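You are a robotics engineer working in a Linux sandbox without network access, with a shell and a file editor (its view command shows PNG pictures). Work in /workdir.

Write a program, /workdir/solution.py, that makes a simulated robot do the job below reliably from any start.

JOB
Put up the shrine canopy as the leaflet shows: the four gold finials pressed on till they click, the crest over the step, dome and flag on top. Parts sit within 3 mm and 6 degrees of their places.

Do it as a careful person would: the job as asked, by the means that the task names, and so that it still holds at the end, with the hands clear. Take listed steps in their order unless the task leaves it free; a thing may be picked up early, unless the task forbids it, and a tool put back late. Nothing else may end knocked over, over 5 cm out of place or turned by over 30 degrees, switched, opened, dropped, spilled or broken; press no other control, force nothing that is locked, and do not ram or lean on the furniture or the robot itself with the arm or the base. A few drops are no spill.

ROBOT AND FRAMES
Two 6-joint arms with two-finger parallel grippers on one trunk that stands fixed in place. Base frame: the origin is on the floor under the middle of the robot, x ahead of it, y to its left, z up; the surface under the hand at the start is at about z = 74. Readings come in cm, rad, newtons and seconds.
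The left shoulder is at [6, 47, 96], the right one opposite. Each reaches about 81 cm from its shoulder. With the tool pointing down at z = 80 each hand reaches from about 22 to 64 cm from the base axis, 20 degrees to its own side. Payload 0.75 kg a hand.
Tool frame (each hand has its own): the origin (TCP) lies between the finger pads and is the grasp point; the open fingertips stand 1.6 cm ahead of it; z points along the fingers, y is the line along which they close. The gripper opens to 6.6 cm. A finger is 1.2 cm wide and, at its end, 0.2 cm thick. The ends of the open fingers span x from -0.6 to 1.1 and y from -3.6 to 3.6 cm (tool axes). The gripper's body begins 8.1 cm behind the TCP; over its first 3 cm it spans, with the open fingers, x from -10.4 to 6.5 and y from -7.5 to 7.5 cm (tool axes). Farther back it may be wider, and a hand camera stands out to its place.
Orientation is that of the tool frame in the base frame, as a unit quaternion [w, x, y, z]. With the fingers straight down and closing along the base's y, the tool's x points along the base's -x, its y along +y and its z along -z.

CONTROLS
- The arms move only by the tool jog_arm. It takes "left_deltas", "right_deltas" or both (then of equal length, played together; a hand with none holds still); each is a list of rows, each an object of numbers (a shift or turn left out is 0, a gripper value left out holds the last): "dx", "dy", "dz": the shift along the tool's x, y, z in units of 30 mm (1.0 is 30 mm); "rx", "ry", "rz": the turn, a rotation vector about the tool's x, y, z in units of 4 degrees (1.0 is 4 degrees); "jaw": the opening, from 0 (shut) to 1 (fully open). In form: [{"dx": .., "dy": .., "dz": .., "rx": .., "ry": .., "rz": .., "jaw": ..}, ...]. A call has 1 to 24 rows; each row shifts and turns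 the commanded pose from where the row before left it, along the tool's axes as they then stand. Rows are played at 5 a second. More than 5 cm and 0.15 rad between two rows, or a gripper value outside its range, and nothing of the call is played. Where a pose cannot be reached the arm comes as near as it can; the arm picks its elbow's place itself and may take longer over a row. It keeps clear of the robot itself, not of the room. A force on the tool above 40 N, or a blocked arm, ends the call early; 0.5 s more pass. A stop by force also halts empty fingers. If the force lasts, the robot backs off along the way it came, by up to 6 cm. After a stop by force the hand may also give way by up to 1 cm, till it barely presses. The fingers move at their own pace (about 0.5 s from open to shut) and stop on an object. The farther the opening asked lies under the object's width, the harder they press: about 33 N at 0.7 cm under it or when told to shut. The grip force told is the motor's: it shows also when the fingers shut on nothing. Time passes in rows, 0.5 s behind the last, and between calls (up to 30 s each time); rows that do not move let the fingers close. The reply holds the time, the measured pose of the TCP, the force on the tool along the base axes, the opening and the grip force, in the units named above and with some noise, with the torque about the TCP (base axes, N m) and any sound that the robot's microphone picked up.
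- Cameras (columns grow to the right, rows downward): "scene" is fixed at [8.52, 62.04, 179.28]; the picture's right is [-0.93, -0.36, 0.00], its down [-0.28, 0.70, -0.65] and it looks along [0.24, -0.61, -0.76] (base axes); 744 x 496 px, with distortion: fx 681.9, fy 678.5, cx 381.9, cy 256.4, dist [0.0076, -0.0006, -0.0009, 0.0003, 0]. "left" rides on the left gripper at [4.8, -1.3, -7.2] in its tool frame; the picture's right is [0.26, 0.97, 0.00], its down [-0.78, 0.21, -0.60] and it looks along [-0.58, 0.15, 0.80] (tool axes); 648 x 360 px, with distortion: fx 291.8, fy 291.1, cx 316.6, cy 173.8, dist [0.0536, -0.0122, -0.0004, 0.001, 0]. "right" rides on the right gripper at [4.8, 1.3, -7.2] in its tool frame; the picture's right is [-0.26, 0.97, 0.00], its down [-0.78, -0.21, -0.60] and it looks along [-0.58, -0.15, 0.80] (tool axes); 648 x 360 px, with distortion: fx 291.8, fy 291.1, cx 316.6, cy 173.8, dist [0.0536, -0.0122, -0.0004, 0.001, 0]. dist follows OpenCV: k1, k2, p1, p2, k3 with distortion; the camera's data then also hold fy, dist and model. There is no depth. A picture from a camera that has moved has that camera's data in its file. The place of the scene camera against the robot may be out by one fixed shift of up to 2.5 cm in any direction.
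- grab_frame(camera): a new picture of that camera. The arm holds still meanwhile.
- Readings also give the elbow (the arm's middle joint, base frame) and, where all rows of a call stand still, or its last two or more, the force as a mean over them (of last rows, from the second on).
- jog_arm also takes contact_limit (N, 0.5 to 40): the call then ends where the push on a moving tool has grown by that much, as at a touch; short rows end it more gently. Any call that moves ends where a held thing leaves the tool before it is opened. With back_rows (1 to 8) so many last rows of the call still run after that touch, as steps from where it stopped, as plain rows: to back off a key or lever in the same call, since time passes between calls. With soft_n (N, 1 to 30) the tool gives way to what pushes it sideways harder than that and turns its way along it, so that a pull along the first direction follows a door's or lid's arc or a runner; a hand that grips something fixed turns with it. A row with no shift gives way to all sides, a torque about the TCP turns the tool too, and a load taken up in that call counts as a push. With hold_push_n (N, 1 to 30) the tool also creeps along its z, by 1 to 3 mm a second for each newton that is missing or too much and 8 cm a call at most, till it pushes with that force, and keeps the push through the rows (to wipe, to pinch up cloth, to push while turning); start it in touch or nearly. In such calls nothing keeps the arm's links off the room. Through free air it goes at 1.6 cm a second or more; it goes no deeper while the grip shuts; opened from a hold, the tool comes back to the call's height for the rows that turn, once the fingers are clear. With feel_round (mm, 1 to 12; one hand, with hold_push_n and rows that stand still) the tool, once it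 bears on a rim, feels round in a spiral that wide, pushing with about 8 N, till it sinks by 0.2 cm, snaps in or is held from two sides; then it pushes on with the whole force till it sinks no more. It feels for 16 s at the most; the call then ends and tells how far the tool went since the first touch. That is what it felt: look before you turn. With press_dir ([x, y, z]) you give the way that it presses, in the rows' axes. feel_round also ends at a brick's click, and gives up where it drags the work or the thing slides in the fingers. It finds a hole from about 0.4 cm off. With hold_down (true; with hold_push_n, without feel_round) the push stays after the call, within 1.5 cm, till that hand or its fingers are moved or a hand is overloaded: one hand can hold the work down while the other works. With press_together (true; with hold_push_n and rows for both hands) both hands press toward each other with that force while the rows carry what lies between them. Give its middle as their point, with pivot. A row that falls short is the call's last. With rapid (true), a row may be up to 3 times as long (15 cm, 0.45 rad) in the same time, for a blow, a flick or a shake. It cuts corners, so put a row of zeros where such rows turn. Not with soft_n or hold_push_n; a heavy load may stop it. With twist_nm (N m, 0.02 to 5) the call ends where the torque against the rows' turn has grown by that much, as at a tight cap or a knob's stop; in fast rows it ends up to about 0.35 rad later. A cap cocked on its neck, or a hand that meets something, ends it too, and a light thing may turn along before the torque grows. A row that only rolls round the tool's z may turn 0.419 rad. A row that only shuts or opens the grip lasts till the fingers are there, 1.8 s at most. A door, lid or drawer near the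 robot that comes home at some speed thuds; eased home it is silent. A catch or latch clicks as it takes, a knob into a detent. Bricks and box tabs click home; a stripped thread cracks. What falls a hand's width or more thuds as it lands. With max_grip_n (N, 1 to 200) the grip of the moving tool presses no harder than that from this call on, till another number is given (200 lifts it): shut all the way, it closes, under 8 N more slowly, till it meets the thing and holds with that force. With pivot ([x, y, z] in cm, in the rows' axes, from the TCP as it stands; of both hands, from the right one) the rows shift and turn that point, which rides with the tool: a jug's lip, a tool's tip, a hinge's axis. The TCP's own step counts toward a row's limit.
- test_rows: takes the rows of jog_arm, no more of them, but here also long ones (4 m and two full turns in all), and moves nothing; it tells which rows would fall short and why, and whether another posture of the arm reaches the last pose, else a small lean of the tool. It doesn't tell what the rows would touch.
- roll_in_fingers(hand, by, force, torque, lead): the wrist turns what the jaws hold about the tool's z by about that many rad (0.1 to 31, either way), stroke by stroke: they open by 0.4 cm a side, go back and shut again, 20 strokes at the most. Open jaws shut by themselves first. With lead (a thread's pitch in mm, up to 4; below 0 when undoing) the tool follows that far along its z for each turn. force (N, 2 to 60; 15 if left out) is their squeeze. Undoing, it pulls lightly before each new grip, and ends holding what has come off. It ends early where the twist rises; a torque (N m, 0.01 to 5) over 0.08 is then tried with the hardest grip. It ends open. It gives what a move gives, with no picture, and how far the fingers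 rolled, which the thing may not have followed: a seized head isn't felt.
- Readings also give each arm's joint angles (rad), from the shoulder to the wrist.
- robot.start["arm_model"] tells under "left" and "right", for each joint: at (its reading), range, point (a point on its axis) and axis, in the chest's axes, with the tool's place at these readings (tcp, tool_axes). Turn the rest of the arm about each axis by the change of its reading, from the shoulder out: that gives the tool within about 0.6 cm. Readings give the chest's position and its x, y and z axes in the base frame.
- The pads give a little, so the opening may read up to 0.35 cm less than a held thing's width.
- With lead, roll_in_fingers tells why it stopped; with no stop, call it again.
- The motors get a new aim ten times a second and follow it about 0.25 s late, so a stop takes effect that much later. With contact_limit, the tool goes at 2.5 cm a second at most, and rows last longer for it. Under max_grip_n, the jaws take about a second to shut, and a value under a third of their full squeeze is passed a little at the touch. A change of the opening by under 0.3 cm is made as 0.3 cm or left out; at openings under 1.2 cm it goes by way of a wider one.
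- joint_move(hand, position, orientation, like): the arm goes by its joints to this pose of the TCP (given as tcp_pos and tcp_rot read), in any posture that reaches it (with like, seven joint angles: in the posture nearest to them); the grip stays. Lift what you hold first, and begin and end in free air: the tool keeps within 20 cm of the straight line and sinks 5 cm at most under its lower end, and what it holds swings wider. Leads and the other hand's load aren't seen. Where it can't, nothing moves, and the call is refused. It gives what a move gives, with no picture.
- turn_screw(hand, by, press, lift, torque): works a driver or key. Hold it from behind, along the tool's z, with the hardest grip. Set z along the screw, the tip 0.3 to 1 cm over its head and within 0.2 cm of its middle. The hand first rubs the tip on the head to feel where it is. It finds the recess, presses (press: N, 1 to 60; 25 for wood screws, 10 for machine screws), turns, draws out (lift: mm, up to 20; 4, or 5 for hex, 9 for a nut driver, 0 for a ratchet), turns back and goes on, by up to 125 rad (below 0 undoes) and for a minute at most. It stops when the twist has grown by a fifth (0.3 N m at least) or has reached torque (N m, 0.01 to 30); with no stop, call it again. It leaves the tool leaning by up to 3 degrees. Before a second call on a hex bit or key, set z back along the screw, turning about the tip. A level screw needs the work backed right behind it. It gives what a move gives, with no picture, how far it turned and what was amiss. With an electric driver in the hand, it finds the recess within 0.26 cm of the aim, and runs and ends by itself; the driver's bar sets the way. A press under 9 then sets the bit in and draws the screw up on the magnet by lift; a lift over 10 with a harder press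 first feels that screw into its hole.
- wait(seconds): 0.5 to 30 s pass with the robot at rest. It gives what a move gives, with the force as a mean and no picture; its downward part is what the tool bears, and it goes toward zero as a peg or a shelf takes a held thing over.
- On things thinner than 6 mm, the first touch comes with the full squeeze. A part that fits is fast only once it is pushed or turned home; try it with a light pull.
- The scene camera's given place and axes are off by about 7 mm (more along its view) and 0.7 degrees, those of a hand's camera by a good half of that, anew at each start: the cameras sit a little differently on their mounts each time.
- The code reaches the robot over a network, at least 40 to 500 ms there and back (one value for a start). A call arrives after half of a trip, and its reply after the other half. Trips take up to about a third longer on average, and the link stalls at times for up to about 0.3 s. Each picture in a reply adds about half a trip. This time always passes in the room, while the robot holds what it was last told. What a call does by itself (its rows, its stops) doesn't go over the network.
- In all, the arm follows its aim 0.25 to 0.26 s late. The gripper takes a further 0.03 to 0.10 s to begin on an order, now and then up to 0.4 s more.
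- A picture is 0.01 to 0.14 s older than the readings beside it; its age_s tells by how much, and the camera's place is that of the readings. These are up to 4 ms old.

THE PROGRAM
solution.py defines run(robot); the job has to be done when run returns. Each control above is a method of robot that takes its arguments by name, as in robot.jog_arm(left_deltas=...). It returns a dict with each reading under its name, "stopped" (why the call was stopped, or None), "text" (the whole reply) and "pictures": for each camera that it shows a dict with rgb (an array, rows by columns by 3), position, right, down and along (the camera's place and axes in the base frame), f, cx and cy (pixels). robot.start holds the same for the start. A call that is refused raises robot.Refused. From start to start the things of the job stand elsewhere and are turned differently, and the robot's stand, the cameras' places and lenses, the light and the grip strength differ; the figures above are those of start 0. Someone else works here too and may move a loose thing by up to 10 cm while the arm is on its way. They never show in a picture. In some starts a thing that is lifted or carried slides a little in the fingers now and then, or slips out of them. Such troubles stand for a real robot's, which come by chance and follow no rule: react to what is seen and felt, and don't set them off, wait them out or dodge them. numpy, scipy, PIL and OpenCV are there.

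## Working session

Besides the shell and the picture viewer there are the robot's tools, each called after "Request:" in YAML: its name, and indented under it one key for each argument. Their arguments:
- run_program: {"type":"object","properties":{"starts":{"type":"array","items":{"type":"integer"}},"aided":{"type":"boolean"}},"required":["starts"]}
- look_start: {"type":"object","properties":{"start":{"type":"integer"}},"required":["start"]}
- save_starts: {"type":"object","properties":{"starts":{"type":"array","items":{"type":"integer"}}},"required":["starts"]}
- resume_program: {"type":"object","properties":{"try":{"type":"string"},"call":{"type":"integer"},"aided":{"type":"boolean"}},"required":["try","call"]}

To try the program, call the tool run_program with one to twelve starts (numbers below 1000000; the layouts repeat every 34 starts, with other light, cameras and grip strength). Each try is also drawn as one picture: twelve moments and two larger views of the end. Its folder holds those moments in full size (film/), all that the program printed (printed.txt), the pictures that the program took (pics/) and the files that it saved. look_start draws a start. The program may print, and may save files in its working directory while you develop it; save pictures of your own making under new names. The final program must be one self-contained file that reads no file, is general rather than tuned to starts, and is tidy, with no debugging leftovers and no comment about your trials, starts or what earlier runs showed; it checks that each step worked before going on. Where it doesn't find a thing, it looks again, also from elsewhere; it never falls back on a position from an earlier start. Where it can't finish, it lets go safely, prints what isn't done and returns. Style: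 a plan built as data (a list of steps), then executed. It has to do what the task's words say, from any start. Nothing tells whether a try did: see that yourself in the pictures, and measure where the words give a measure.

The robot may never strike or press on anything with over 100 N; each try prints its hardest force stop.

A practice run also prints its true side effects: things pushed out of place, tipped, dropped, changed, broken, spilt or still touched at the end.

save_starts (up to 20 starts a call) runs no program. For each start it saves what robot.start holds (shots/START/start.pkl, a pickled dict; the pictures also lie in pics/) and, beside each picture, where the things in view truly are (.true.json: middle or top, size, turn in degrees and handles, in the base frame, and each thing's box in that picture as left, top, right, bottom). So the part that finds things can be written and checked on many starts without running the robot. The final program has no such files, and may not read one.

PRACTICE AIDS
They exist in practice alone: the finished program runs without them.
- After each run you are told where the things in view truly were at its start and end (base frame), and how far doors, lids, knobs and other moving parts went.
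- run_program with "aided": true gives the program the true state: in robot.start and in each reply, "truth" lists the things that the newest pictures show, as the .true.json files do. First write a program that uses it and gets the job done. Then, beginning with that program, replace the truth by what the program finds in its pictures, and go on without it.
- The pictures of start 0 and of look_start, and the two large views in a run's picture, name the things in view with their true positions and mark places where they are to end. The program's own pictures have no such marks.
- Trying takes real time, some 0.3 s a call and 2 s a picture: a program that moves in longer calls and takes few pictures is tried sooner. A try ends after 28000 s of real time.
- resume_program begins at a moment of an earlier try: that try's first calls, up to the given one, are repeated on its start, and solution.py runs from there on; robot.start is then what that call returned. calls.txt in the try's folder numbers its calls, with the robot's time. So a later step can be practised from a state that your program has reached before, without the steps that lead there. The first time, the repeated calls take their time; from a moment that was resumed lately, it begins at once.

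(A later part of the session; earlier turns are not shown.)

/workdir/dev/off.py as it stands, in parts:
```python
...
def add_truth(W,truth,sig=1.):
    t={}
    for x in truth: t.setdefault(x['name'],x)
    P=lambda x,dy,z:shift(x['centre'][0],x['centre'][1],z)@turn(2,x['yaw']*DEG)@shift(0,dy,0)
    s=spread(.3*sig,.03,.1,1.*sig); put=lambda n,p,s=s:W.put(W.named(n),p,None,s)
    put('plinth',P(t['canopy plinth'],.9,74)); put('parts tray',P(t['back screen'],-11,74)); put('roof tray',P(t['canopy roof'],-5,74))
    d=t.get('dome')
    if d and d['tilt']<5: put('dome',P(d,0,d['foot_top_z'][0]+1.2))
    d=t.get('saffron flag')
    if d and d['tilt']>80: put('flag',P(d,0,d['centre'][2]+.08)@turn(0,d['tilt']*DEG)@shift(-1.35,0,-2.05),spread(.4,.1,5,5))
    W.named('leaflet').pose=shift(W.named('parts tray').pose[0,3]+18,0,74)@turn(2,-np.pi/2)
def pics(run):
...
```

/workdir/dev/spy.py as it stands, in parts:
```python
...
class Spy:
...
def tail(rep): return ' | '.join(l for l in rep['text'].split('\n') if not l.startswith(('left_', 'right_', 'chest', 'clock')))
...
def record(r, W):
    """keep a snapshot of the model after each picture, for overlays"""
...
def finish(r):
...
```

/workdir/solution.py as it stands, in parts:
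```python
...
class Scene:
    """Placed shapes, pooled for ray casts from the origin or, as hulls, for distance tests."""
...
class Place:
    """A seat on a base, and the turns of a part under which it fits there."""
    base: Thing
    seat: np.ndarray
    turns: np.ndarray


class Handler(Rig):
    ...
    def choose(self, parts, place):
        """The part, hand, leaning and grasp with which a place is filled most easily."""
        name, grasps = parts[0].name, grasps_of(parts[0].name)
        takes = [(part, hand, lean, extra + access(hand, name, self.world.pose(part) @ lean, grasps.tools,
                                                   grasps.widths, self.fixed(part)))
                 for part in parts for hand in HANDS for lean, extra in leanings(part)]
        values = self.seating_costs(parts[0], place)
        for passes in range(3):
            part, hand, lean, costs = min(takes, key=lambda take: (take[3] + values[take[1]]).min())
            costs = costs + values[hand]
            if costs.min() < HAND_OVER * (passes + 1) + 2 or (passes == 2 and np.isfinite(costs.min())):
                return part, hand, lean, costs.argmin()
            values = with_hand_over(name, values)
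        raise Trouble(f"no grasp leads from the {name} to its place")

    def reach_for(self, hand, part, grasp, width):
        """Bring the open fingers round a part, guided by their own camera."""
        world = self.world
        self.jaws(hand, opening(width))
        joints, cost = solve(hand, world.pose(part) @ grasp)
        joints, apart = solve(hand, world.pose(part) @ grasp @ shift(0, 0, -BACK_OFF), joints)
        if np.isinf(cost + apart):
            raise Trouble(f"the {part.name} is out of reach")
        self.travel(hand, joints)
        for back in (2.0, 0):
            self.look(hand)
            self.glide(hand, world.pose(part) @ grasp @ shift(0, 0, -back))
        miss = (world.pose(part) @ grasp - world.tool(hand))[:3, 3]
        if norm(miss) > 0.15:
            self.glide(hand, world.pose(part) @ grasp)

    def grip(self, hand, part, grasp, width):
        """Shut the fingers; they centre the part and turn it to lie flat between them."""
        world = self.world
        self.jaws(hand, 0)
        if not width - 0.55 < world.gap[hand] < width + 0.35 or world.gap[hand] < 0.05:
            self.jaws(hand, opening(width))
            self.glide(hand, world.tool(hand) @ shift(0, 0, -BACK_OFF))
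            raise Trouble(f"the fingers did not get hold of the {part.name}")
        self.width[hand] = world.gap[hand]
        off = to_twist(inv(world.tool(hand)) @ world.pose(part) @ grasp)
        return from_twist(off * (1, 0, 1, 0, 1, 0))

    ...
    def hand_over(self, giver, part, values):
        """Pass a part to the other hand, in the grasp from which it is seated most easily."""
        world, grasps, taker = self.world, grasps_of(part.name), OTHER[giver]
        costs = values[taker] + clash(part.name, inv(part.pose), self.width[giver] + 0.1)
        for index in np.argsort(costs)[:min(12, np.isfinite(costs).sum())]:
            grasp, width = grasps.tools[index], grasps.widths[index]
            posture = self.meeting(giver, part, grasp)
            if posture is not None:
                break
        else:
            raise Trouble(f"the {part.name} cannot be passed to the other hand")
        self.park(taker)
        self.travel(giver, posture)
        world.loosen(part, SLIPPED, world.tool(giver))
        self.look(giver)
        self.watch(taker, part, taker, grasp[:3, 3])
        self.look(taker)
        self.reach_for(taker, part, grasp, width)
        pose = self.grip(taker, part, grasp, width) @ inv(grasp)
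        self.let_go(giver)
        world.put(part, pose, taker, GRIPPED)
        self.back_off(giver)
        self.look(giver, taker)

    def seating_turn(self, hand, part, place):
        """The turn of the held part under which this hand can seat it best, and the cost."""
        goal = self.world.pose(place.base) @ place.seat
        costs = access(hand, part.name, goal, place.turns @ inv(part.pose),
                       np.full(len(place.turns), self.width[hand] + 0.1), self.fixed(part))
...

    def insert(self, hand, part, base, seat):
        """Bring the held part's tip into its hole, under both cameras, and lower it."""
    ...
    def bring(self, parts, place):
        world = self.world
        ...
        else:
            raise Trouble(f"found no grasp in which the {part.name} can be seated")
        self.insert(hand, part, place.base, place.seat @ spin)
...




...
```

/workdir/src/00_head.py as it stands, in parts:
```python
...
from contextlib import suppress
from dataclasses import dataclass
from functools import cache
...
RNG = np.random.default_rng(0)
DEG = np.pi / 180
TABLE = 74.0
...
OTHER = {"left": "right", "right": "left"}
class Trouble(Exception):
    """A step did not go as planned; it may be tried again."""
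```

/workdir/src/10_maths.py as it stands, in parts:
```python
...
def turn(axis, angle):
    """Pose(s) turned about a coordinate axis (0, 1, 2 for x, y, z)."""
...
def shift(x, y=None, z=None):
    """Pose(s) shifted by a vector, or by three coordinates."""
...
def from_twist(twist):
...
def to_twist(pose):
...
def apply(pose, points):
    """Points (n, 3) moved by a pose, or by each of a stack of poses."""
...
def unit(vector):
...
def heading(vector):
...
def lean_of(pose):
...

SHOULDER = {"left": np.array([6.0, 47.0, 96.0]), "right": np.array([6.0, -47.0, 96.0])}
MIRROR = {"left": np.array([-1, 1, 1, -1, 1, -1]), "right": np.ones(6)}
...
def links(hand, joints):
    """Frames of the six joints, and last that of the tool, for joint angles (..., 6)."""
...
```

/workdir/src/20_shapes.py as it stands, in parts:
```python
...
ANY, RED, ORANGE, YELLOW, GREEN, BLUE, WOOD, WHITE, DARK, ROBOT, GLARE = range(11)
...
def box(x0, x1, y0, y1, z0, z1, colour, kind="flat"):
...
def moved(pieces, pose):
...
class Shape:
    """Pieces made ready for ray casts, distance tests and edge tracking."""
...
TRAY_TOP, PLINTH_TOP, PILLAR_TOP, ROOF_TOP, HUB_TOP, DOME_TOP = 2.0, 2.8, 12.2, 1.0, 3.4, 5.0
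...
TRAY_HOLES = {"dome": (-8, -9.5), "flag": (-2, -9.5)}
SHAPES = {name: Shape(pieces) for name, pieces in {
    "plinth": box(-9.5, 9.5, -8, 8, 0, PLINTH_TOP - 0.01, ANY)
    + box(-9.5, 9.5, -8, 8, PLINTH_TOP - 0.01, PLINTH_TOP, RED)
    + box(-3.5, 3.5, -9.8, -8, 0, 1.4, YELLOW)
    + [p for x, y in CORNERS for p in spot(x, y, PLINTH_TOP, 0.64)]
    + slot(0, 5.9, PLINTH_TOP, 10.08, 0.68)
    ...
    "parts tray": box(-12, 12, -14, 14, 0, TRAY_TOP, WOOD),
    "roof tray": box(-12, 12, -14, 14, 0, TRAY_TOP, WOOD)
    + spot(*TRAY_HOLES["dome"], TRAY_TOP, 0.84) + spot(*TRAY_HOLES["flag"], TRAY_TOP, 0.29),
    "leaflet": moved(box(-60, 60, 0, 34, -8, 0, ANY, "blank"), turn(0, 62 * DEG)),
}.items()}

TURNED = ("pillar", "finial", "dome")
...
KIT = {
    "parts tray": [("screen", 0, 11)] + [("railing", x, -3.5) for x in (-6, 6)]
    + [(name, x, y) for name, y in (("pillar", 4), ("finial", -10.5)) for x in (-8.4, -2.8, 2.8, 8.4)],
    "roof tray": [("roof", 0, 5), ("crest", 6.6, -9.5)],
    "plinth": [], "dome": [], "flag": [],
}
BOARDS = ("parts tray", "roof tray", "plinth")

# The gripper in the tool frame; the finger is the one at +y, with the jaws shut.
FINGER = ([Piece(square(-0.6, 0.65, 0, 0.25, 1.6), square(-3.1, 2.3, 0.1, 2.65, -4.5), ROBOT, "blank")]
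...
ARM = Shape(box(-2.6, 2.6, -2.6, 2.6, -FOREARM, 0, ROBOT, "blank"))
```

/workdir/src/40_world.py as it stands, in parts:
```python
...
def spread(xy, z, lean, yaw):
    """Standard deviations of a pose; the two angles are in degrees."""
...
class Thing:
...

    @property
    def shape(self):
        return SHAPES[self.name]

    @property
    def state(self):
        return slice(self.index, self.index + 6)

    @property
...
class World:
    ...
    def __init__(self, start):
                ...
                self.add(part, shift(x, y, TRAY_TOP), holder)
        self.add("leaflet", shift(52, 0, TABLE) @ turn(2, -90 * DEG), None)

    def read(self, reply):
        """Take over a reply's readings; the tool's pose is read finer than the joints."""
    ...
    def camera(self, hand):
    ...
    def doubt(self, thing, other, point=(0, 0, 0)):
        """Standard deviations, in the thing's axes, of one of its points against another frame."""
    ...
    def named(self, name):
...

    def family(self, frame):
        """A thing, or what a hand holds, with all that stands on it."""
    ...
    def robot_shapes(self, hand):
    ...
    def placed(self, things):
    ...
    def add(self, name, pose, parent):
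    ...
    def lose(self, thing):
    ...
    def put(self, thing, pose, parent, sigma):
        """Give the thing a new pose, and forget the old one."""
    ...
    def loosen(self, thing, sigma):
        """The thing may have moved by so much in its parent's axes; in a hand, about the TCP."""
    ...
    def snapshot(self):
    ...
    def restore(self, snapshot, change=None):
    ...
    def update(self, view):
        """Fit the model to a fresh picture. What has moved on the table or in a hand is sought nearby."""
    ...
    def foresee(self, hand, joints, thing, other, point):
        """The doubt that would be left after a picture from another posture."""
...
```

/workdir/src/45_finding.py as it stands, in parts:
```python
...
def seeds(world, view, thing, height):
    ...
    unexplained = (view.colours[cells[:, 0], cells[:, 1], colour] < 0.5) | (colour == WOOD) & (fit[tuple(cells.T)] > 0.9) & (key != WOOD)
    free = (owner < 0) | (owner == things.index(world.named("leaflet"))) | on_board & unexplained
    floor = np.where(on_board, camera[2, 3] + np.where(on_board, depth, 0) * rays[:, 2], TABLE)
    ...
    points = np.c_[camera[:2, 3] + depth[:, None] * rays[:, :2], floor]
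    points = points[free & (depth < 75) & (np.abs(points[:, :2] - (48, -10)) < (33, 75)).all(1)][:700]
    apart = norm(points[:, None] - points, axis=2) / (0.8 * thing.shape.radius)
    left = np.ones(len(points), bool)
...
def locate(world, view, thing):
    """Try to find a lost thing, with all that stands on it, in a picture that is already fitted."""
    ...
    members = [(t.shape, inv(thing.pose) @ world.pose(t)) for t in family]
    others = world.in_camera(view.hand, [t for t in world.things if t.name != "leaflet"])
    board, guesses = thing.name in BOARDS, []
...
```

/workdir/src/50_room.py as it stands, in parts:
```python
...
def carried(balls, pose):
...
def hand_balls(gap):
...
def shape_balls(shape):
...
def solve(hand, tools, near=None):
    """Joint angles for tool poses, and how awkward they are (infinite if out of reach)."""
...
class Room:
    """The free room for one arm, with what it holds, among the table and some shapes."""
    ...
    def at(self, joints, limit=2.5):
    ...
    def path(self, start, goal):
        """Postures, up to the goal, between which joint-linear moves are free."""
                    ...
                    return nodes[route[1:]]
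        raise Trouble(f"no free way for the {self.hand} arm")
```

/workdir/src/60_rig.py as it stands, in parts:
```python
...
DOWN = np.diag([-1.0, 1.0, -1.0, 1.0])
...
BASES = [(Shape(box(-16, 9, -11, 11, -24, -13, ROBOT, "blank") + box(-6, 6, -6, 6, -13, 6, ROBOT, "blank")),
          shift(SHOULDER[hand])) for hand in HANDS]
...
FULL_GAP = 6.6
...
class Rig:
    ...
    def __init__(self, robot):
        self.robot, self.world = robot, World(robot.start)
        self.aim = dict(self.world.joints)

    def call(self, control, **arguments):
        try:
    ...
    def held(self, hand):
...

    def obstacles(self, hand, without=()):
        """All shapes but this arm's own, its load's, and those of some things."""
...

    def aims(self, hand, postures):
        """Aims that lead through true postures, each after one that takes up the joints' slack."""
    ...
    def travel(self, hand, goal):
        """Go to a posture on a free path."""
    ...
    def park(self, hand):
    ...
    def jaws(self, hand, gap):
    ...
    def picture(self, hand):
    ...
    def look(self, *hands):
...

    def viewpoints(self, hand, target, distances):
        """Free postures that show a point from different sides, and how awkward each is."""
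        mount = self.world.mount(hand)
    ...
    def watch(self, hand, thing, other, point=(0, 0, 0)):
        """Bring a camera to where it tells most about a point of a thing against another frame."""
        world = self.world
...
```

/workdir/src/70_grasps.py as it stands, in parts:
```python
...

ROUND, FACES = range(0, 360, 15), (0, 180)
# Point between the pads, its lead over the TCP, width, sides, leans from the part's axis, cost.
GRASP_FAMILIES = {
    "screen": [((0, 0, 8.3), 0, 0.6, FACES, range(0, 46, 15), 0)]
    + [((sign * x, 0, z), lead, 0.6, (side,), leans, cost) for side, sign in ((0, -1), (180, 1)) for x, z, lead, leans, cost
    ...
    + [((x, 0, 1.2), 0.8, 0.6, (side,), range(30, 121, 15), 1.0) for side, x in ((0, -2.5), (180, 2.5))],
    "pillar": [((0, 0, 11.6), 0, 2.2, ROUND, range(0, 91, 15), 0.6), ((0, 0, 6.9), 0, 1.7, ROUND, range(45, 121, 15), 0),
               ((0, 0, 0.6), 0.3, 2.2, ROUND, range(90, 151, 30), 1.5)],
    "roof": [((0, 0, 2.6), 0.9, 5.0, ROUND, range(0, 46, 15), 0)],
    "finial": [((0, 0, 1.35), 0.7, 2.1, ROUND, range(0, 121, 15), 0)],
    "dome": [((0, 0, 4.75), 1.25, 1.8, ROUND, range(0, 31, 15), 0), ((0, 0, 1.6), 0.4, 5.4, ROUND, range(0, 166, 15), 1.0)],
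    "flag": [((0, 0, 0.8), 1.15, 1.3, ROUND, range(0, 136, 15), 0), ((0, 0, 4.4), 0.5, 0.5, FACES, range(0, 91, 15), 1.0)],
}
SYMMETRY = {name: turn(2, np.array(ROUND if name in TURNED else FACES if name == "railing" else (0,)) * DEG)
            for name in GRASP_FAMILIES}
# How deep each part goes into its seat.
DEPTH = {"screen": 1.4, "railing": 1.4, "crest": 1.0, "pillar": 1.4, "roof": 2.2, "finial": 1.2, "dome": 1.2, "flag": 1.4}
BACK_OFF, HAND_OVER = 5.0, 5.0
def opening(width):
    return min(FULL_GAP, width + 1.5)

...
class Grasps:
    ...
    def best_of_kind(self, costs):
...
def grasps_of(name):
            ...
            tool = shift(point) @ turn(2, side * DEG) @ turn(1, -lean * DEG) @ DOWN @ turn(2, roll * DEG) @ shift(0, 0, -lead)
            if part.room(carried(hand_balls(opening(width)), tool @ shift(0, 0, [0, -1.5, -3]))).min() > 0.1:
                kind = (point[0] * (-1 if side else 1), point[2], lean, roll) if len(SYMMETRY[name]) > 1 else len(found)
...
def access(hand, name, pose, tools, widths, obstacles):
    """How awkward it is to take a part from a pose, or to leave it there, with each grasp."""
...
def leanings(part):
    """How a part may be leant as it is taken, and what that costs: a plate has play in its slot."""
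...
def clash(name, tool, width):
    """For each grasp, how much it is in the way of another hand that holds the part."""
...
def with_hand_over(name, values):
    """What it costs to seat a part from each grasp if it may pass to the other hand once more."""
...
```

```bash
cd /workdir; python3 - <<'EOF'
s=open('src/20_shapes.py').read()
s=s.replace('''    "leaflet": moved(box(-60, 60, 0, 34, -8, 0, ANY, "blank"), turn(0, 62 * DEG)),\n''','')
s=s.replace('''# The gripper in the tool''','''# Room to keep clear of: the leaning leaflet, the finished shrine, and the table before it is known.
BACKDROP = Shape(moved(box(0, 10, -90, 90, 0, 34, ANY, "blank"), turn(1, 28 * DEG)))
SHRINE = Shape(box(-9.5, 9.5, -9.8, 8, 0, 20, ANY, "blank"))
UNKNOWN = Shape(box(20, 80, -80, 60, TABLE, TABLE + 17, ANY, "blank"))

# The gripper in the tool''')
open('src/20_shapes.py','w').write(s)

s=open('src/40_world.py').read()
s=s.replace('''        self.add("leaflet", shift(52, 0, TABLE) @ turn(2, -90 * DEG), None)\n''','')
s=s.replace('''    def family(self, frame):''','''    def trays_x(self):
        return np.mean([self.named(name).pose[0, 3] for name in BOARDS[:2]])

    def blind(self):
        return any(self.named(name).lost for name in BOARDS)

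    def family(self, frame):''')
open('src/40_world.py','w').write(s)

s=open('src/45_finding.py').read()
s=s.replace('''(owner < 0) | (owner == things.index(world.named("leaflet"))) | on_board''','''(owner < 0) | on_board''')
s=s.replace('''[t for t in world.things if t.name != "leaflet"])''','''world.things)''')
s=s.replace('''    points = points[free & (depth < 75) & (np.abs(points[:, :2] - (48, -10)) < (33, 75)).all(1)][:700]
''','''    low, high = (15, 80) if world.blind() else world.trays_x() + np.array([-28, 25])
    points = points[free & (depth < 75) & (points[:, 0] > low) & (points[:, 0] < high) & (np.abs(points[:, 1]) < 90)][:700]
''')
open('src/45_finding.py','w').write(s)

s=open('src/60_rig.py').read()
s=s.replace('''        self.aim = dict(self.world.joints)

    def call''','''        self.aim, self.reply = dict(self.world.joints), robot.start
        self.backdrop = shift(52, 0, TABLE)

    def call''')
a=s.index('    def obstacles('); b=s.index('    def aims(')
s=s[:a]+'''    def obstacles(self, without):
        """All that is in the way but the arms and some things."""
        world = self.world
        return (world.placed([t for t in world.things if t not in without]) + BASES + [(BACKDROP, self.backdrop)]
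                + [(UNKNOWN, np.eye(4))] * world.blind())

    def room(self, hand):
        world, back = self.world, inv(self.world.tool(hand))
        load = [(shape, back @ pose) for shape, pose in world.placed(world.family(hand))]
        return Room(hand, self.obstacles(world.family(hand)) + world.robot_shapes(OTHER[hand]), world.gap[hand], load)

'''+s[b:]
a=s.index('    def viewpoints(')
s=s[:a].rstrip()+'\n\n\n'
open('src/60_rig.py','w').write(s)

s=open('src/70_grasps.py').read()
s=s.replace('''    "screen": [((0, 0, 8.3)''','''    "plinth": [((x, y, PLINTH_TOP - 0.35), 1.35, WALL, sides, range(0, 41, 10), 0)
               for x, y, sides in ((0, 7.12, FACES), (-8.62, 0, (90, 270)), (8.62, 0, (90, 270)))],
    "screen": [((0, 0, 8.3)''')
s=s.replace('''ROUND, FACES = range(0, 360, 15), (0, 180)
''','''ROUND, FACES = range(0, 360, 15), (0, 180)
WALL = 1.76  # between a slot and the edge of the plinth, which is drawn with one fingertip in the slot
''')
s=s.replace('''DEPTH = {"screen": 1.4, "railing": 1.4, "crest": 1.0, "pillar": 1.4, "roof": 2.2, "finial": 1.2, "dome": 1.2, "flag": 1.4}''','''DEPTH = {"plinth": 0, "screen": 1.4, "railing": 1.4, "pillar": 1.4, "roof": 2.0,
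         "finial": 1.0, "crest": 1.0, "dome": 1.2, "flag": 1.4}''')
s=s.replace('''    return min(FULL_GAP, width + 1.5)''','''    return min(FULL_GAP, width + (0.5 if width == WALL else 1.5))''')
s=s.replace('''            if part.room(carried(hand_balls(opening(width)), tool @ shift(0, 0, [0, -1.5, -3]))).min() > 0.1:''','''            balls = carried(hand_balls(opening(width)), tool @ shift(0, 0, [0, -1.5, -3]))
            if width == WALL or part.room(balls).min() > 0.1:''')
s=s.replace('((0, 0, 11.6), 0, 2.2','((0, 0, 11.8), 0, 2.2').replace('((0, 0, 2.6), 0.9, 5.0','((0, 0, 2.6), 0.9, 5.2').replace('((0, 0, 0.8), 1.15, 1.3','((0, 0, 0.65), 1.15, 1.3')
open('src/70_grasps.py','w').write(s)
EOF
cat > src/65_scout.py <<'EOF'
# ---------------------------------------------------------------- looking round

class Scout(Rig):
    """Brings the cameras to where they are needed, and finds what is lost."""

    def __init__(self, robot):
        super().__init__(robot)
        self.visited = {hand: [self.posture(hand)] for hand in HANDS}

    def viewpoints(self, hand, target, distances, steepness=-1.0):
        """Free postures that show a point from different sides, and how awkward each is."""
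        mount = self.world.mount(hand)
        turns = np.array([turn(2, way * DEG) @ turn(1, -tilt * DEG) @ DOWN @ turn(2, roll * DEG) for way, tilt, roll
                          in product(range(0, 360, 20), range(0, 106, 15), (-90, -45, 0, 45, 90, 160, 200))])
        tools = np.concatenate([shift(target) @ turns @ shift(-apply(mount, [(0, -0.15 * d, d)])[0]) for d in distances])
        sight = (tools @ mount)[:, :3, 3] - target
        joints, cost = solve(hand, tools)
        cost += 0.15 * np.abs(joints - self.posture(hand)).sum(1) + np.where(unit(sight)[:, 2] > steepness, 0, np.inf)
        order = np.argsort(cost)[:min(400, np.isfinite(cost).sum())]
        if len(order):
            order = order[self.room(hand).at(joints[order]) > 2.0]
        cells = np.c_[heading(sight) // 0.7, unit(sight)[:, 2] // 0.3, norm(sight, axis=1) // 7][order]
        best = order[np.sort(np.unique(cells, axis=0, return_index=True)[1])]
        return joints[best], cost[best]

    def go_to_best(self, hand, postures, costs):
        for k in np.argsort(costs)[:3]:
            with suppress(NoWay):
                if norm(postures[k] - self.posture(hand)) > 0.01:
                    self.travel(hand, postures[k])
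                return

    def watch(self, hand, thing, other, point=(0, 0, 0), stay=0.0):
        """Bring a camera to where it tells most about a point of a thing against another frame."""
        world = self.world
        target = apply(world.pose(thing), [(np.array(point) + thing.shape.middle) / 2])[0]
        postures, costs = self.viewpoints(hand, target, (16, 23, 32, 45))
        postures, costs = np.vstack([self.posture(hand), postures[:24]]), np.r_[stay, costs[:24] + 1]
        kept = world.snapshot()
        world.loosen(thing, spread(0.2, 0.2, 2, 2))
        weights = (1, 1, 0.5, 3, 3, 0 if thing.name in TURNED else 4)
        doubts = [norm(world.foresee(hand, joints, thing, other, point) * weights) for joints in postures]
        world.restore(kept)
        self.go_to_best(hand, postures, np.log(doubts) + 0.06 * costs)

    def scan(self, hand, target, distance):
        """Look down on a point from a posture unlike the former ones, and seek there what is lost."""
        world = self.world
        self.park(OTHER[hand])
        postures, costs = self.viewpoints(hand, np.r_[target, TABLE], (distance, 1.25 * distance), 0.6)
        novelty = norm(postures[:, None] - self.visited[hand], axis=2).min(1)
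        self.go_to_best(hand, postures, 0.5 * costs - np.minimum(novelty, 1.2))
        self.visited[hand].append(self.posture(hand))
        view = self.picture(hand)
        world.update(view)
        for thing in world.things:
            if thing.parent is None and thing.lost and (thing.name in BOARDS or not world.blind()):
                locate(world, view, thing)

    def nearest_hand(self, point):
        free = [hand for hand in HANDS if not self.held(hand)]
        return min(free, key=lambda hand: norm(SHOULDER[hand][:2] - point[:2]))

    def shows(self, thing):
        """Whether the last picture bears out the thing's pose; None if it shows too little of it."""
        matched, expected = np.sum([member.seen for member in self.world.family(thing)], 0)
        return None if expected < 14 else bool(matched > 0.45 * expected)

    def confirm(self, thing):
        """Look at a thing from other sides, and lose it if it isn't there."""
        hand, votes = self.nearest_hand(self.world.pose(thing)[:, 3]), []
        self.park(OTHER[hand])
        while len(votes) < 4 and votes.count(True) < 2 and votes.count(False) < 2:
            self.watch(hand, thing, hand, stay=np.inf)
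            self.look(hand)
            votes.append(self.shows(thing))
        if votes.count(True) < max(1, votes.count(False)):
            self.world.lose(thing)
        return not thing.lost

    def find(self, thing, near=None):
        """Search the table for a thing, first round a point, until it is found and confirmed."""
        middle = 46 if self.world.blind() else self.world.trays_x()
        targets = [np.array([middle + x, y]) for x in (-12, 10) for y in (-20, -45, 5, -65, 30)]
        if near is not None:
            targets = [near[:2]] * 2 + sorted(targets, key=lambda target: norm(target - near[:2]))
        for target in targets * 2:
            if not thing.lost and self.confirm(thing):
                return
            self.scan(self.nearest_hand(target), target, 30)
        raise Trouble(f"the {thing.name} is nowhere to be seen")

    def survey(self):
        """Find all things; the views from many postures also tell the errors of the arms."""
        world = self.world
        for hand in HANDS:
            self.park(hand)
        for hand, y in (("left", 25), ("left", 0), ("right", -20), ("right", -45)):
            self.scan(hand, (46, y), 42)
        for name in BOARDS:
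            if world.named(name).lost:
                self.find(world.named(name))
        self.backdrop = shift(world.trays_x() + 17, 0, TABLE)
        for hand, tray in zip(HANDS[::-1], BOARDS[1::-1]):
            for name in (tray, "plinth") * 3:
                self.scan(hand, world.named(name).pose[:2, 3] - RNG.uniform((0, -5), (12, 5)), 28)
                if self.shows(world.named(name)) is False:
                    self.find(world.named(name))
        for name in ("flag", "dome"):
            self.find(world.named(name))
            self.backdrop[0, 3] = max(self.backdrop[0, 3], world.named(name).pose[0, 3] + 8)


EOF
cat > src/80_handling.py <<'EOF'
# ---------------------------------------------------------------- handling the parts

GRIPPED = np.array([0.15, 0.08, 0.15, 1.2 * DEG, 2.5 * DEG, 1.2 * DEG])
SLIPPED = np.array([0.1, 0.015, 0.1, 0.3 * DEG, 1.5 * DEG, 0.3 * DEG])
BUMPED = spread(0.06, 0.002, 0.01, 0.3)


@dataclass
class Place:
    """A seat on a base, and the turns of a part under which it fits there."""
    base: Thing
    seat: np.ndarray
    turns: np.ndarray


class Handler(Scout):
    """Takes parts, passes them from hand to hand, and draws boards over the table."""

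    def __init__(self, robot):
        super().__init__(robot)
        self.width = dict.fromkeys(HANDS, 0.0)

    def taking_costs(self, hand, part, pose, more=()):
        grasps = grasps_of(part.name)
        return access(hand, part.name, pose, grasps.tools, grasps.widths, self.obstacles([part]) + list(more))

    def seating_costs(self, part, place):
        grasps, goal = grasps_of(part.name), self.world.pose(place.base) @ place.seat
        turns = place.turns if len(place.turns) > len(SYMMETRY[part.name]) else place.turns[:1]
        return {hand: grasps.costs + grasps.best_of_kind(
            np.min([self.taking_costs(hand, part, goal @ spin) for spin in turns], 0)) for hand in HANDS}

    def choose(self, parts, place):
        """The part, hand, leaning and grasp with which a place is filled most easily."""
        takes = [(part, hand, lean, extra + self.taking_costs(hand, part, self.world.pose(part) @ lean))
                 for part in parts for hand in HANDS for lean, extra in leanings(part)]
        values = self.seating_costs(parts[0], place)
        for passes in range(3):
            part, hand, lean, costs = min(takes, key=lambda take: (take[3] + values[take[1]]).min())
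            costs = costs + values[hand]
            if costs.min() < HAND_OVER * (passes + 1) + 2 or (passes == 2 and np.isfinite(costs.min())):
                return part, hand, lean, costs.argmin()
            values = with_hand_over(part.name, values)
        raise NoWay(f"no grasp leads from the {part.name} to its place")

    def reach_for(self, hand, part, grasp, width):
        """Bring the open fingers round a part, guided by their own camera."""
        world, planned = self.world, self.world.pose(part) @ grasp
        joints, cost = solve(hand, planned)
        joints, apart = solve(hand, planned @ shift(0, 0, -BACK_OFF), joints)
        if np.isinf(cost + apart):
            raise NoWay(f"the {part.name} is out of reach")
        self.jaws(hand, opening(width))
        self.travel(hand, joints)
        for back in (2.0, 0):
            self.look(hand)
            if norm((world.pose(part) @ grasp - planned)[:3, 3]) > 1.5:
                raise Trouble(f"the {part.name} has moved")
            if self.shows(part) is False and back:
                raise Astray(part)
            self.glide(hand, world.pose(part) @ grasp @ shift(0, 0, -back))
            for _ in range(2):
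                miss = (world.pose(part) @ grasp @ shift(0, 0, -back) - world.tool(hand))[:3, 3]
                if norm(miss - back / 2 * (miss @ planned[:3, 2]) * planned[:3, 2]) > 0.13:
                    self.nudge(hand, miss)

    def grip(self, hand, part, grasp, width):
        """Shut the fingers; they centre the part and turn it to lie flat between them."""
        world = self.world
        self.jaws(hand, 0)
        self.width[hand] = world.gap[hand]
        if not max(0.05, width - 0.55) < world.gap[hand] < width + 0.35:
            self.jaws(hand, opening(width))
            self.back_off(hand)
            raise Astray(part)
        off = to_twist(inv(world.tool(hand)) @ world.pose(part) @ grasp)
        return from_twist(off * (1, 0, 1, 0, 1, 0)) @ inv(grasp)

    def pick(self, hand, part, lean, index):
        world, grasps = self.world, grasps_of(part.name)
        grasp, width, base = grasps.tools[index], grasps.widths[index], part.parent
        self.park(OTHER[hand])
        self.reach_for(hand, part, lean @ grasp, width)
        world.put(part, self.grip(hand, part, lean @ grasp, width) @ lean, hand, GRIPPED)
        self.glide(hand, shift(0, 0, DEPTH[part.name] + 2) @ world.tool(hand), step=0.6)
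        if base is not None:
            world.loosen(base.root, 2 * BUMPED)
        self.look(hand)

    def let_go(self, hand):
        self.jaws(hand, opening(self.width[hand] + 0.1))

    def back_off(self, hand):
        self.glide(hand, self.world.tool(hand) @ shift(0, 0, -BACK_OFF))

    def meeting(self, giver, part, grasp):
        """A posture of the giving arm in which the other can come for the part in a grasp."""
        taker, count, front = OTHER[giver], 4000, self.world.trays_x() - 12
        poses = shift(RNG.uniform((front, -20, 88), (front + 16, 20, 112), (count, 3)))
        poses[:, :3, :3] = Rotation.random(count, RNG).as_matrix()
        cost, postures = 0.06 * (poses[:, 2, 3] - 88), {}
        for hand, tool in ((giver, inv(part.pose)), (taker, grasp)):
            joints, awkward = solve(hand, poses @ tool)
            back, apart = solve(hand, poses @ tool @ shift(0, 0, -BACK_OFF), joints)
            cost += awkward + np.where((apart < 0.8) & (back[:, 4] * joints[:, 4] > 0.05), 0, np.inf)
            postures[hand] = np.stack([joints, back], 1)
        cost += 0.1 * np.abs(postures[giver][:, 0] - self.posture(giver)).sum(1)
        rooms = {giver: Room(giver, self.obstacles([part]), self.width[giver], [(part.shape, part.pose)]),
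                 taker: Room(taker, self.obstacles([part]), FULL_GAP)}
        for k in np.argsort(cost)[:min(60, np.isfinite(cost).sum())]:
            arm = Room(taker, [(ARM, links(giver, postures[giver][k, 0])[3])], FULL_GAP)
            if all(rooms[h].at(postures[h][k], 4).min() > 3 for h in HANDS) and arm.at(postures[taker][k]).min() > 2:
                return postures[giver][k, 0]
        return None

    def hand_over(self, giver, part, values):
        """Pass a part to the other hand, in the grasp from which it is seated most easily."""
        world, grasps, taker = self.world, grasps_of(part.name), OTHER[giver]
        costs = values[taker] + clash(part.name, inv(part.pose), self.width[giver] + 0.1)
        for index in np.argsort(costs)[:min(12, np.isfinite(costs).sum())]:
            grasp, width = grasps.tools[index], grasps.widths[index]
            posture = self.meeting(giver, part, grasp)
            if posture is not None:
                break
        else:
            raise NoWay(f"the {part.name} cannot be passed to the other hand")
        self.park(taker)
        self.travel(giver, posture)
        world.loosen(part, SLIPPED)
        self.look(giver)
        self.watch(taker, part, taker, grasp[:3, 3])
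        self.look(taker)
        self.reach_for(taker, part, grasp, width)
        pose = self.grip(taker, part, grasp, width)
        self.let_go(giver)
        world.put(part, pose, taker, GRIPPED)
        self.back_off(giver)
        self.look(giver, taker)

    def draw(self, board, goal, handles):
        """Draw a board over the table towards a pose, holding it by itself or by a part on it."""
        world, start = self.world, board.pose
        for share in (1, 0.6, 0.3):
            end = between(start, goal, share)
            takes = [(handle, hand, sum(access(hand, handle.name, pose @ inv(start) @ world.pose(handle),
                                               *astuple(grasps_of(handle.name))[:2], self.obstacles(without))
                                        for pose, without in ((start, [handle]), (end, world.family(board)))))
                     for handle in handles for hand in HANDS]
            handle, hand, costs = min(takes, key=lambda take: take[2].min())
            if costs.min() < 9:
                break
        else:
            raise NoWay(f"the {board.name} cannot be drawn nearer")
        grasp, width = (column[costs.argmin()] for column in astuple(grasps_of(handle.name))[:2])
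        self.park(OTHER[hand])
        self.watch(OTHER[hand], board, None)
        self.reach_for(hand, handle, grasp, width)
        self.grip(hand, handle, grasp, width)
        try:
            hold = inv(board.pose) @ world.tool(hand)
            for _ in range(10):
                left = apart_by(board.pose, end)
                if left < 0.6:
                    break
                pose = between(board.pose, end, min(1, 3.5 / left))
                self.glide(hand, shift(0, 0, 0.1) @ pose @ hold, step=0.6)
                board.pose = pose
                world.loosen(board, spread(0.4, 0.05, 0.5, 3))
                self.look(hand, OTHER[hand])
                log('   drawn', to_twist(inv(pose) @ board.pose) * (1, 1, 1, 57, 57, 57), to_twist(inv(board.pose @ hold) @ world.tool(hand)) * (1, 1, 1, 57, 57, 57), world.gap[hand], board.seen)
                if world.gap[hand] < self.width[hand] - 0.5 or self.shows(board) is False:
                    raise Astray(board)
        finally:
            self.jaws(hand, opening(width))
            self.back_off(hand)
            level = shift(*board.pose[:2, 3], TABLE) @ turn(2, heading(board.pose[:, 0]))
            world.put(board, level, None, spread(0.3, 0.03, 0.1, 1.5))
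        self.look(hand, OTHER[hand])


EOF
cat > src/85_seating.py <<'EOF'
# ---------------------------------------------------------------- seating a part

# Half the length of a plate's tab, and the tilt at which its first corner goes in.
TABS = {"screen": (5.0, 5 * DEG), "railing": (3.2, 7 * DEG), "crest": (2.0, 9 * DEG)}


class Seating:
    """Brings a held part's tip into its hole, under both cameras, and lowers it."""

    def __init__(self, rig, hand, part, base, seat):
        self.rig, self.world, self.hand, self.part, self.base, self.seat = rig, rig.world, hand, part, base, seat
        self.depth = DEPTH[part.name]
        side = 1 if inv(part.pose)[0, 3] > 0 else -1
        half, self.tilt = side * np.array(TABS.get(part.name, (0, 0)))
        self.tip, self.mouth = np.array([half, 0, -self.depth]), seat @ shift(half, 0, 0)
        self.outward = np.sign(half)

    def tool_for(self, place, tilt):
        """The tool's pose with the tip at a place against the mouth of the hole."""
        return self.world.pose(self.base) @ self.mouth @ shift(place) @ turn(1, tilt) @ shift(-self.tip) @ inv(self.part.pose)

    def tip_now(self):
        return apply(inv(self.world.pose(self.base) @ self.mouth) @ self.world.pose(self.part), [self.tip])[0]

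    def glide(self, place, tilt, step=1.0):
        self.rig.glide(self.hand, self.tool_for(place, tilt), step, apply(self.part.pose, [self.tip])[0])

    def nudge(self, step):
        self.rig.nudge(self.hand, (self.world.pose(self.base) @ self.seat)[:3, :3] @ step)

    def measure(self, touched=True):
        if touched:
            self.world.loosen(self.part, SLIPPED)
            self.world.loosen(self.base.root, BUMPED)
        self.rig.look(self.hand, OTHER[self.hand])
        log('   tip', self.tip_now(), 'doubt', self.world.doubt(self.part, self.base, self.tip)[:3], 'rot', np.degrees(to_twist(inv(self.world.pose(self.base) @ self.seat) @ self.world.pose(self.part))[3:]), self.rig.reply[self.hand + '_contact_force'], self.part.seen, self.base.seen)
        return self.tip_now()

    def approach(self):
        rig, hand = self.rig, self.hand
        joints, cost = solve(hand, self.tool_for((0, 0, -self.depth), 0))
        joints, apart = solve(hand, self.tool_for((0, 0, 2.4), self.tilt), joints)
        if np.isinf(cost + apart):
            raise NoWay(f"the place of the {self.part.name} is out of reach")
        rig.park(OTHER[hand])
        rig.travel(hand, joints)
        self.world.loosen(self.part, SLIPPED)
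        rig.look(hand)
        rig.watch(OTHER[hand], self.part, self.base, self.tip)
        self.measure(False)

    def enter(self):
        """Lower the tip over the hole, steering as it goes; tell whether it went in."""
        over = np.array([-0.35 * self.outward, 0, 0])
        self.glide(over + (0, 0, 1.1), self.tilt)
        self.measure(False)
        for height in (0.65, 0.45, 0.35):
            miss = over - self.tip_now()
            if norm(miss[:2] * (0.3 if self.outward else 1, 1)) > 0.06 or miss[2] < -0.9:
                self.nudge(np.minimum(miss + (0, 0, height), (9, 9, 0)))
                log('      steer', self.tip_now())
        self.nudge(over - self.tip_now() - (0, 0, 0.5))
        tip = self.measure()
        if tip[2] > -0.3 and norm((tip - over)[:2] * (0.3 if self.outward else 1, 1)) < 0.16:
            self.nudge(over - tip - (0, 0, 0.5))
            tip = self.measure()
        return tip[2] < -0.3 or self.part.name == "finial" and tip[2] < -0.12

    def level(self):
        """Slide a tab's corner to the end of its slot, then lower the other corner."""
        for _ in range(3):
            tip = self.tip_now()
            if tip[0] * self.outward > -0.05:
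                break
            self.nudge((0.1 * self.outward - tip[0], 0, 0))
            self.measure()
        self.glide((0.12 * self.outward, 0, max(-0.6, self.tip_now()[2])), 0, 0.25)
        self.measure()

    def lower(self):
        for _ in range(4):
            left = self.tip_now()[2] + self.depth
            if left < 0.1:
                return
            self.nudge((0, 0, -left - 0.15))
            self.measure()

    def press(self):
        for _ in range(14):
            self.nudge((0, 0, -0.3))
            log('      press', tail(self.rig.reply), self.world.gap[self.hand])
            self.measure()
            if "click" in self.rig.reply["text"]:
                return

    def run(self):
        self.approach()
        for _ in range(8):
            if self.enter():
                break
            self.rig.glide(self.hand, shift(0, 0, 2.2) @ self.world.tool(self.hand))
        else:
            raise Trouble(f"the {self.part.name} does not go in")
        if self.outward:
            self.level()
        if self.part.name == "finial":
            self.press()
        else:
            self.lower()


EOF
cat > src/90_job.py <<'EOF'
# ---------------------------------------------------------------- the job

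class Builder(Handler):
    """The steps of the job; each can be begun anew after a trouble."""

    def seating_turn(self, hand, part, place):
        """The turn of the held part under which this hand can seat it best, and the cost."""
        costs = access(hand, part.name, self.world.pose(place.base) @ place.seat, place.turns @ inv(part.pose),
                       np.full(len(place.turns), self.width[hand] + 0.1), self.obstacles([part]))
        return place.turns[costs.argmin()], costs.min()

    def bring(self, parts, place):
        """Seat one of some like parts at a place, and see that it sits there."""
        world = self.world
        part = next((part for part in parts if part.parent in HANDS), None)
        if part is None:
            part, hand, lean, index = self.choose([part for part in parts if part.parent is place.base] or parts, place)
            log(part.name, hand, index, np.degrees(lean_of(grasps_of(part.name).tools[index] @ DOWN)).round(), grasps_of(part.name).tools[index][:3, 3])
            self.pick(hand, part, lean, index)
        for _ in range(4):
            hand = part.parent
            spin, cost = self.seating_turn(hand, part, place)
            if cost < 12:
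                break
            self.hand_over(hand, part, with_hand_over(part.name, self.seating_costs(part, place)))
        else:
            raise NoWay(f"found no grasp in which the {part.name} can be seated")
        seat = place.seat @ spin
        Seating(self, hand, part, place.base, seat).run()
        self.let_go(hand)
        world.put(part, seat, place.base, spread(0.1, 0.3, 2, 1))
        self.back_off(hand)
        self.look(hand, OTHER[hand])
        log('   seated', to_twist(inv(seat) @ part.pose) * (1, 1, 1, 57, 57, 57), part.seen)
        return part

    def fit(self, name, base, seat):
        parts = [thing for thing in self.world.things if thing.name == name and not thing.done]
        self.bring(parts, Place(self.world.named(base), seat, SYMMETRY[name])).done = True

    def plinth_way(self):
        """Poses of the plinth from where it is to where both arms reach it well, clear of the trays."""
        world, plinth = self.world, self.world.named("plinth")
        trays = Scene(world.placed(world.named(name) for name in BOARDS[:2]))
        goals = shift(max(33.0, world.trays_x() - 11), np.arange(-45, 20), TABLE) @ turn(2, -90 * DEG)
        ways = np.array([[between(plinth.pose, goal, share) for share in np.linspace(0, 1, 8)] for goal in goals])
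        room = trays.room(carried(shape_balls(plinth.shape), ways))
        tight = np.maximum(0, np.minimum(0.5, room[:, 0]) - room.min(1)) + np.maximum(0, 1.5 - room[:, -1])
        return ways[(np.abs(goals[:, 1, 3]) + 20 * tight).argmin()]

    def clear_way(self, name):
        """Stand the dome or the flag in its hole in the roof's tray if it is where the shrine will be."""
        world, thing, tray = self.world, self.world.named(name), self.world.named("roof tray")
        if thing.parent is None:
            way = self.plinth_way()
            swept = Scene([(SHAPES["plinth"], pose) for pose in way])
            cost = min(self.taking_costs(hand, thing, thing.pose, [(SHRINE, way[-1])]).min() for hand in HANDS)
            if swept.room(carried(shape_balls(thing.shape), thing.pose)) > 2.5 and cost < 4:
                return
        turns = SYMMETRY[name] if name in TURNED else turn(2, np.arange(0, 360, 30) * DEG)
        self.bring([thing], Place(tray, shift(*TRAY_HOLES[name], TRAY_TOP), turns))

    def draw_plinth(self):
        plinth = self.world.named("plinth")
        goal = self.plinth_way()[-1]
        for _ in range(4):
            if apart_by(plinth.pose, goal) < 1.5:
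                return
            self.draw(plinth, goal, [plinth])
        raise Trouble("the plinth does not come nearer")


EOF
python3 - <<'EOF'
s=open('src/00_head.py').read()
s=s.replace('from dataclasses import dataclass','from dataclasses import astuple, dataclass')
s=s.rstrip()+'''


class NoWay(Trouble):
    """No grasp or path was found; nothing has moved."""


class Astray(Trouble):
    """A thing is not where the model has it."""

    def __init__(self, thing):
        super().__init__(f"the {thing.name} is not where it was")
        self.thing = thing


'''
open('src/00_head.py','w').write(s)
s=open('src/50_room.py').read().replace('raise Trouble(f"no free way','raise NoWay(f"no free way'); open('src/50_room.py','w').write(s)
s=open('src/10_maths.py').read()
s=s.replace('''SHOULDER = {''','''def between(start, goal, share):
    """The pose a share of the way from one to another."""
    return start @ from_twist(share * to_twist(inv(start) @ goal))


def apart_by(start, goal):
    """How far the rim of a board moves between two poses."""
    twist = to_twist(inv(start) @ goal)
    return norm(twist[:2]) + 10 * abs(twist[5])


SHOULDER = {''')
open('src/10_maths.py','w').write(s)
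s=open('src/40_world.py').read()
s=s.replace('''    @property
    def lost(self):
        return self.parent.lost if isinstance(self.parent, Thing) else self.pose[2, 3] < -500
''','''    @property
    def root(self):
        return self.parent.root if isinstance(self.parent, Thing) else self

    @property
    def lost(self):
        return self.root.pose[2, 3] < -500
''')
open('src/40_world.py','w').write(s)
for f in('dev/off.py','dev/spy.py'):
    s=open(f).read(); s=''.join(l for l in s.splitlines(True) if "named('leaflet')" not in l); open(f,'w').write(s)
EOF
cat > src/95_plan.py <<'EOF'
def on_plinth(x, y, yaw=0):
    return "plinth", shift(x, y, PLINTH_TOP) @ turn(2, yaw * DEG)


PLAN = [
    ("find the parts", Builder.survey, ()),
    ("get the flag out of the way", Builder.clear_way, ("flag",)),
    ("get the dome out of the way", Builder.clear_way, ("dome",)),
    ("draw the plinth within reach", Builder.draw_plinth, ()),
    ("back screen", Builder.fit, ("screen", *on_plinth(0, 5.9))),
    ("left railing", Builder.fit, ("railing", *on_plinth(-7.4, 0, 90))),
    ("right railing", Builder.fit, ("railing", *on_plinth(7.4, 0, 90))),
    ("back right pillar", Builder.fit, ("pillar", *on_plinth(7.4, 5.9))),
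    ("back left pillar", Builder.fit, ("pillar", *on_plinth(-7.4, 5.9))),
    ("front right pillar", Builder.fit, ("pillar", *on_plinth(7.4, -5.9))),
    ("front left pillar", Builder.fit, ("pillar", *on_plinth(-7.4, -5.9))),
    ("roof", Builder.fit, ("roof", "plinth", shift(0, 0, PLINTH_TOP + PILLAR_TOP))),
    ("back right finial", Builder.fit, ("finial", "roof", shift(7.4, 5.9, ROOF_TOP))),
    ("front right finial", Builder.fit, ("finial", "roof", shift(7.4, -5.9, ROOF_TOP))),
    ("back left finial", Builder.fit, ("finial", "roof", shift(-7.4, 5.9, ROOF_TOP))),
    ("front left finial", Builder.fit, ("finial", "roof", shift(-7.4, -5.9, ROOF_TOP))),
    ("crest", Builder.fit, ("crest", "roof", shift(0, -6.8, ROOF_TOP))),
    ("dome", Builder.fit, ("dome", "roof", shift(0, 0, HUB_TOP))),
    ("flag", Builder.fit, ("flag", "dome", shift(0, 0, DOME_TOP))),
]
EOF
cat >> dev/spy.py <<'EOF'
LOG=[]
def log(*a): print(*a)
def dump(R,path,step):
    W=R.world; ix=lambda p:W.things.index(p) if isinstance(p,Thing) else p
    pickle.dump(dict(step=step,joints=W.joints,gap=W.gap,errors=W.errors,measured_at=W.measured_at,cov=W.cov,mounts={h:W.lens[h].mount for h in HANDS},things=[(t.pose,ix(t.parent),t.done) for t in W.things],
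        rig={k:v for k,v in R.__dict__.items() if k in('aim','backdrop','visited','width')}),open(path,'wb'))
def undump(R,path):
    d=pickle.load(open(path,'rb')); W=R.world
    for k in('joints','gap','errors','measured_at','cov'): setattr(W,k,d[k])
    for h in HANDS: W.lens[h].mount=d['mounts'][h]
    for t,(p,par,done) in zip(W.things,d['things']): t.pose,t.parent,t.done=p,W.things[par] if isinstance(par,int) else par,done
    R.__dict__.update(d['rig']); return d['step']
EOF
cat > tmp/go.py <<'EOF'
def run(robot):
    r=Spy(robot); first=0; base=0
    res=open('/workdir/tmp/resume.txt').read().split() if robot.start.get('clock',1)>0 else None
    if res:
        r.start=pickle.load(open('/workdir/runs/%s/start.pkl'%res[0],'rb')); r.log=[('start',{},r.start)]; base=int(res[1])
    pickle.dump(r.start,open('start.pkl','wb'))
    R=Builder(r); W=R.world; record(r,W)
    if res: first=undump(R,'/workdir/runs/%s/state_%s.pkl'%tuple(res[:2]))
    try:
        for k,(text,action,args) in list(enumerate(PLAN))[first:]:
            n=base+len(r.log)-1; dump(R,'state_%d.pkl'%n,k); print('==',text,n,'t',r.last.get('clock'),'cpu %.0f'%time.process_time())
            action(R,*args)
            if k==0: print([(n,W.named(n).pose[:3,3],round(np.degrees(heading(W.named(n).pose[:,0])))) for n in KIT])
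            if res and len(res)>2 and k>=int(res[2]): break
    except Exception: traceback.print_exc()
    finally: finish(r)
EOF
dev/build.sh dev/spy.py tmp/go.py; python3 -c "
import sys; sys.path.insert(0,'dev'); import lib
for n in lib.GRASP_FAMILIES: print(n,len(lib.grasps_of(n).tools))"; python3 -m pyflakes solution.py 2>/dev/null | head
```

```text
plinth 54
screen 78
railing 98
crest 46
pillar 744
roof 168
finial 408
dome 672
flag 340
```

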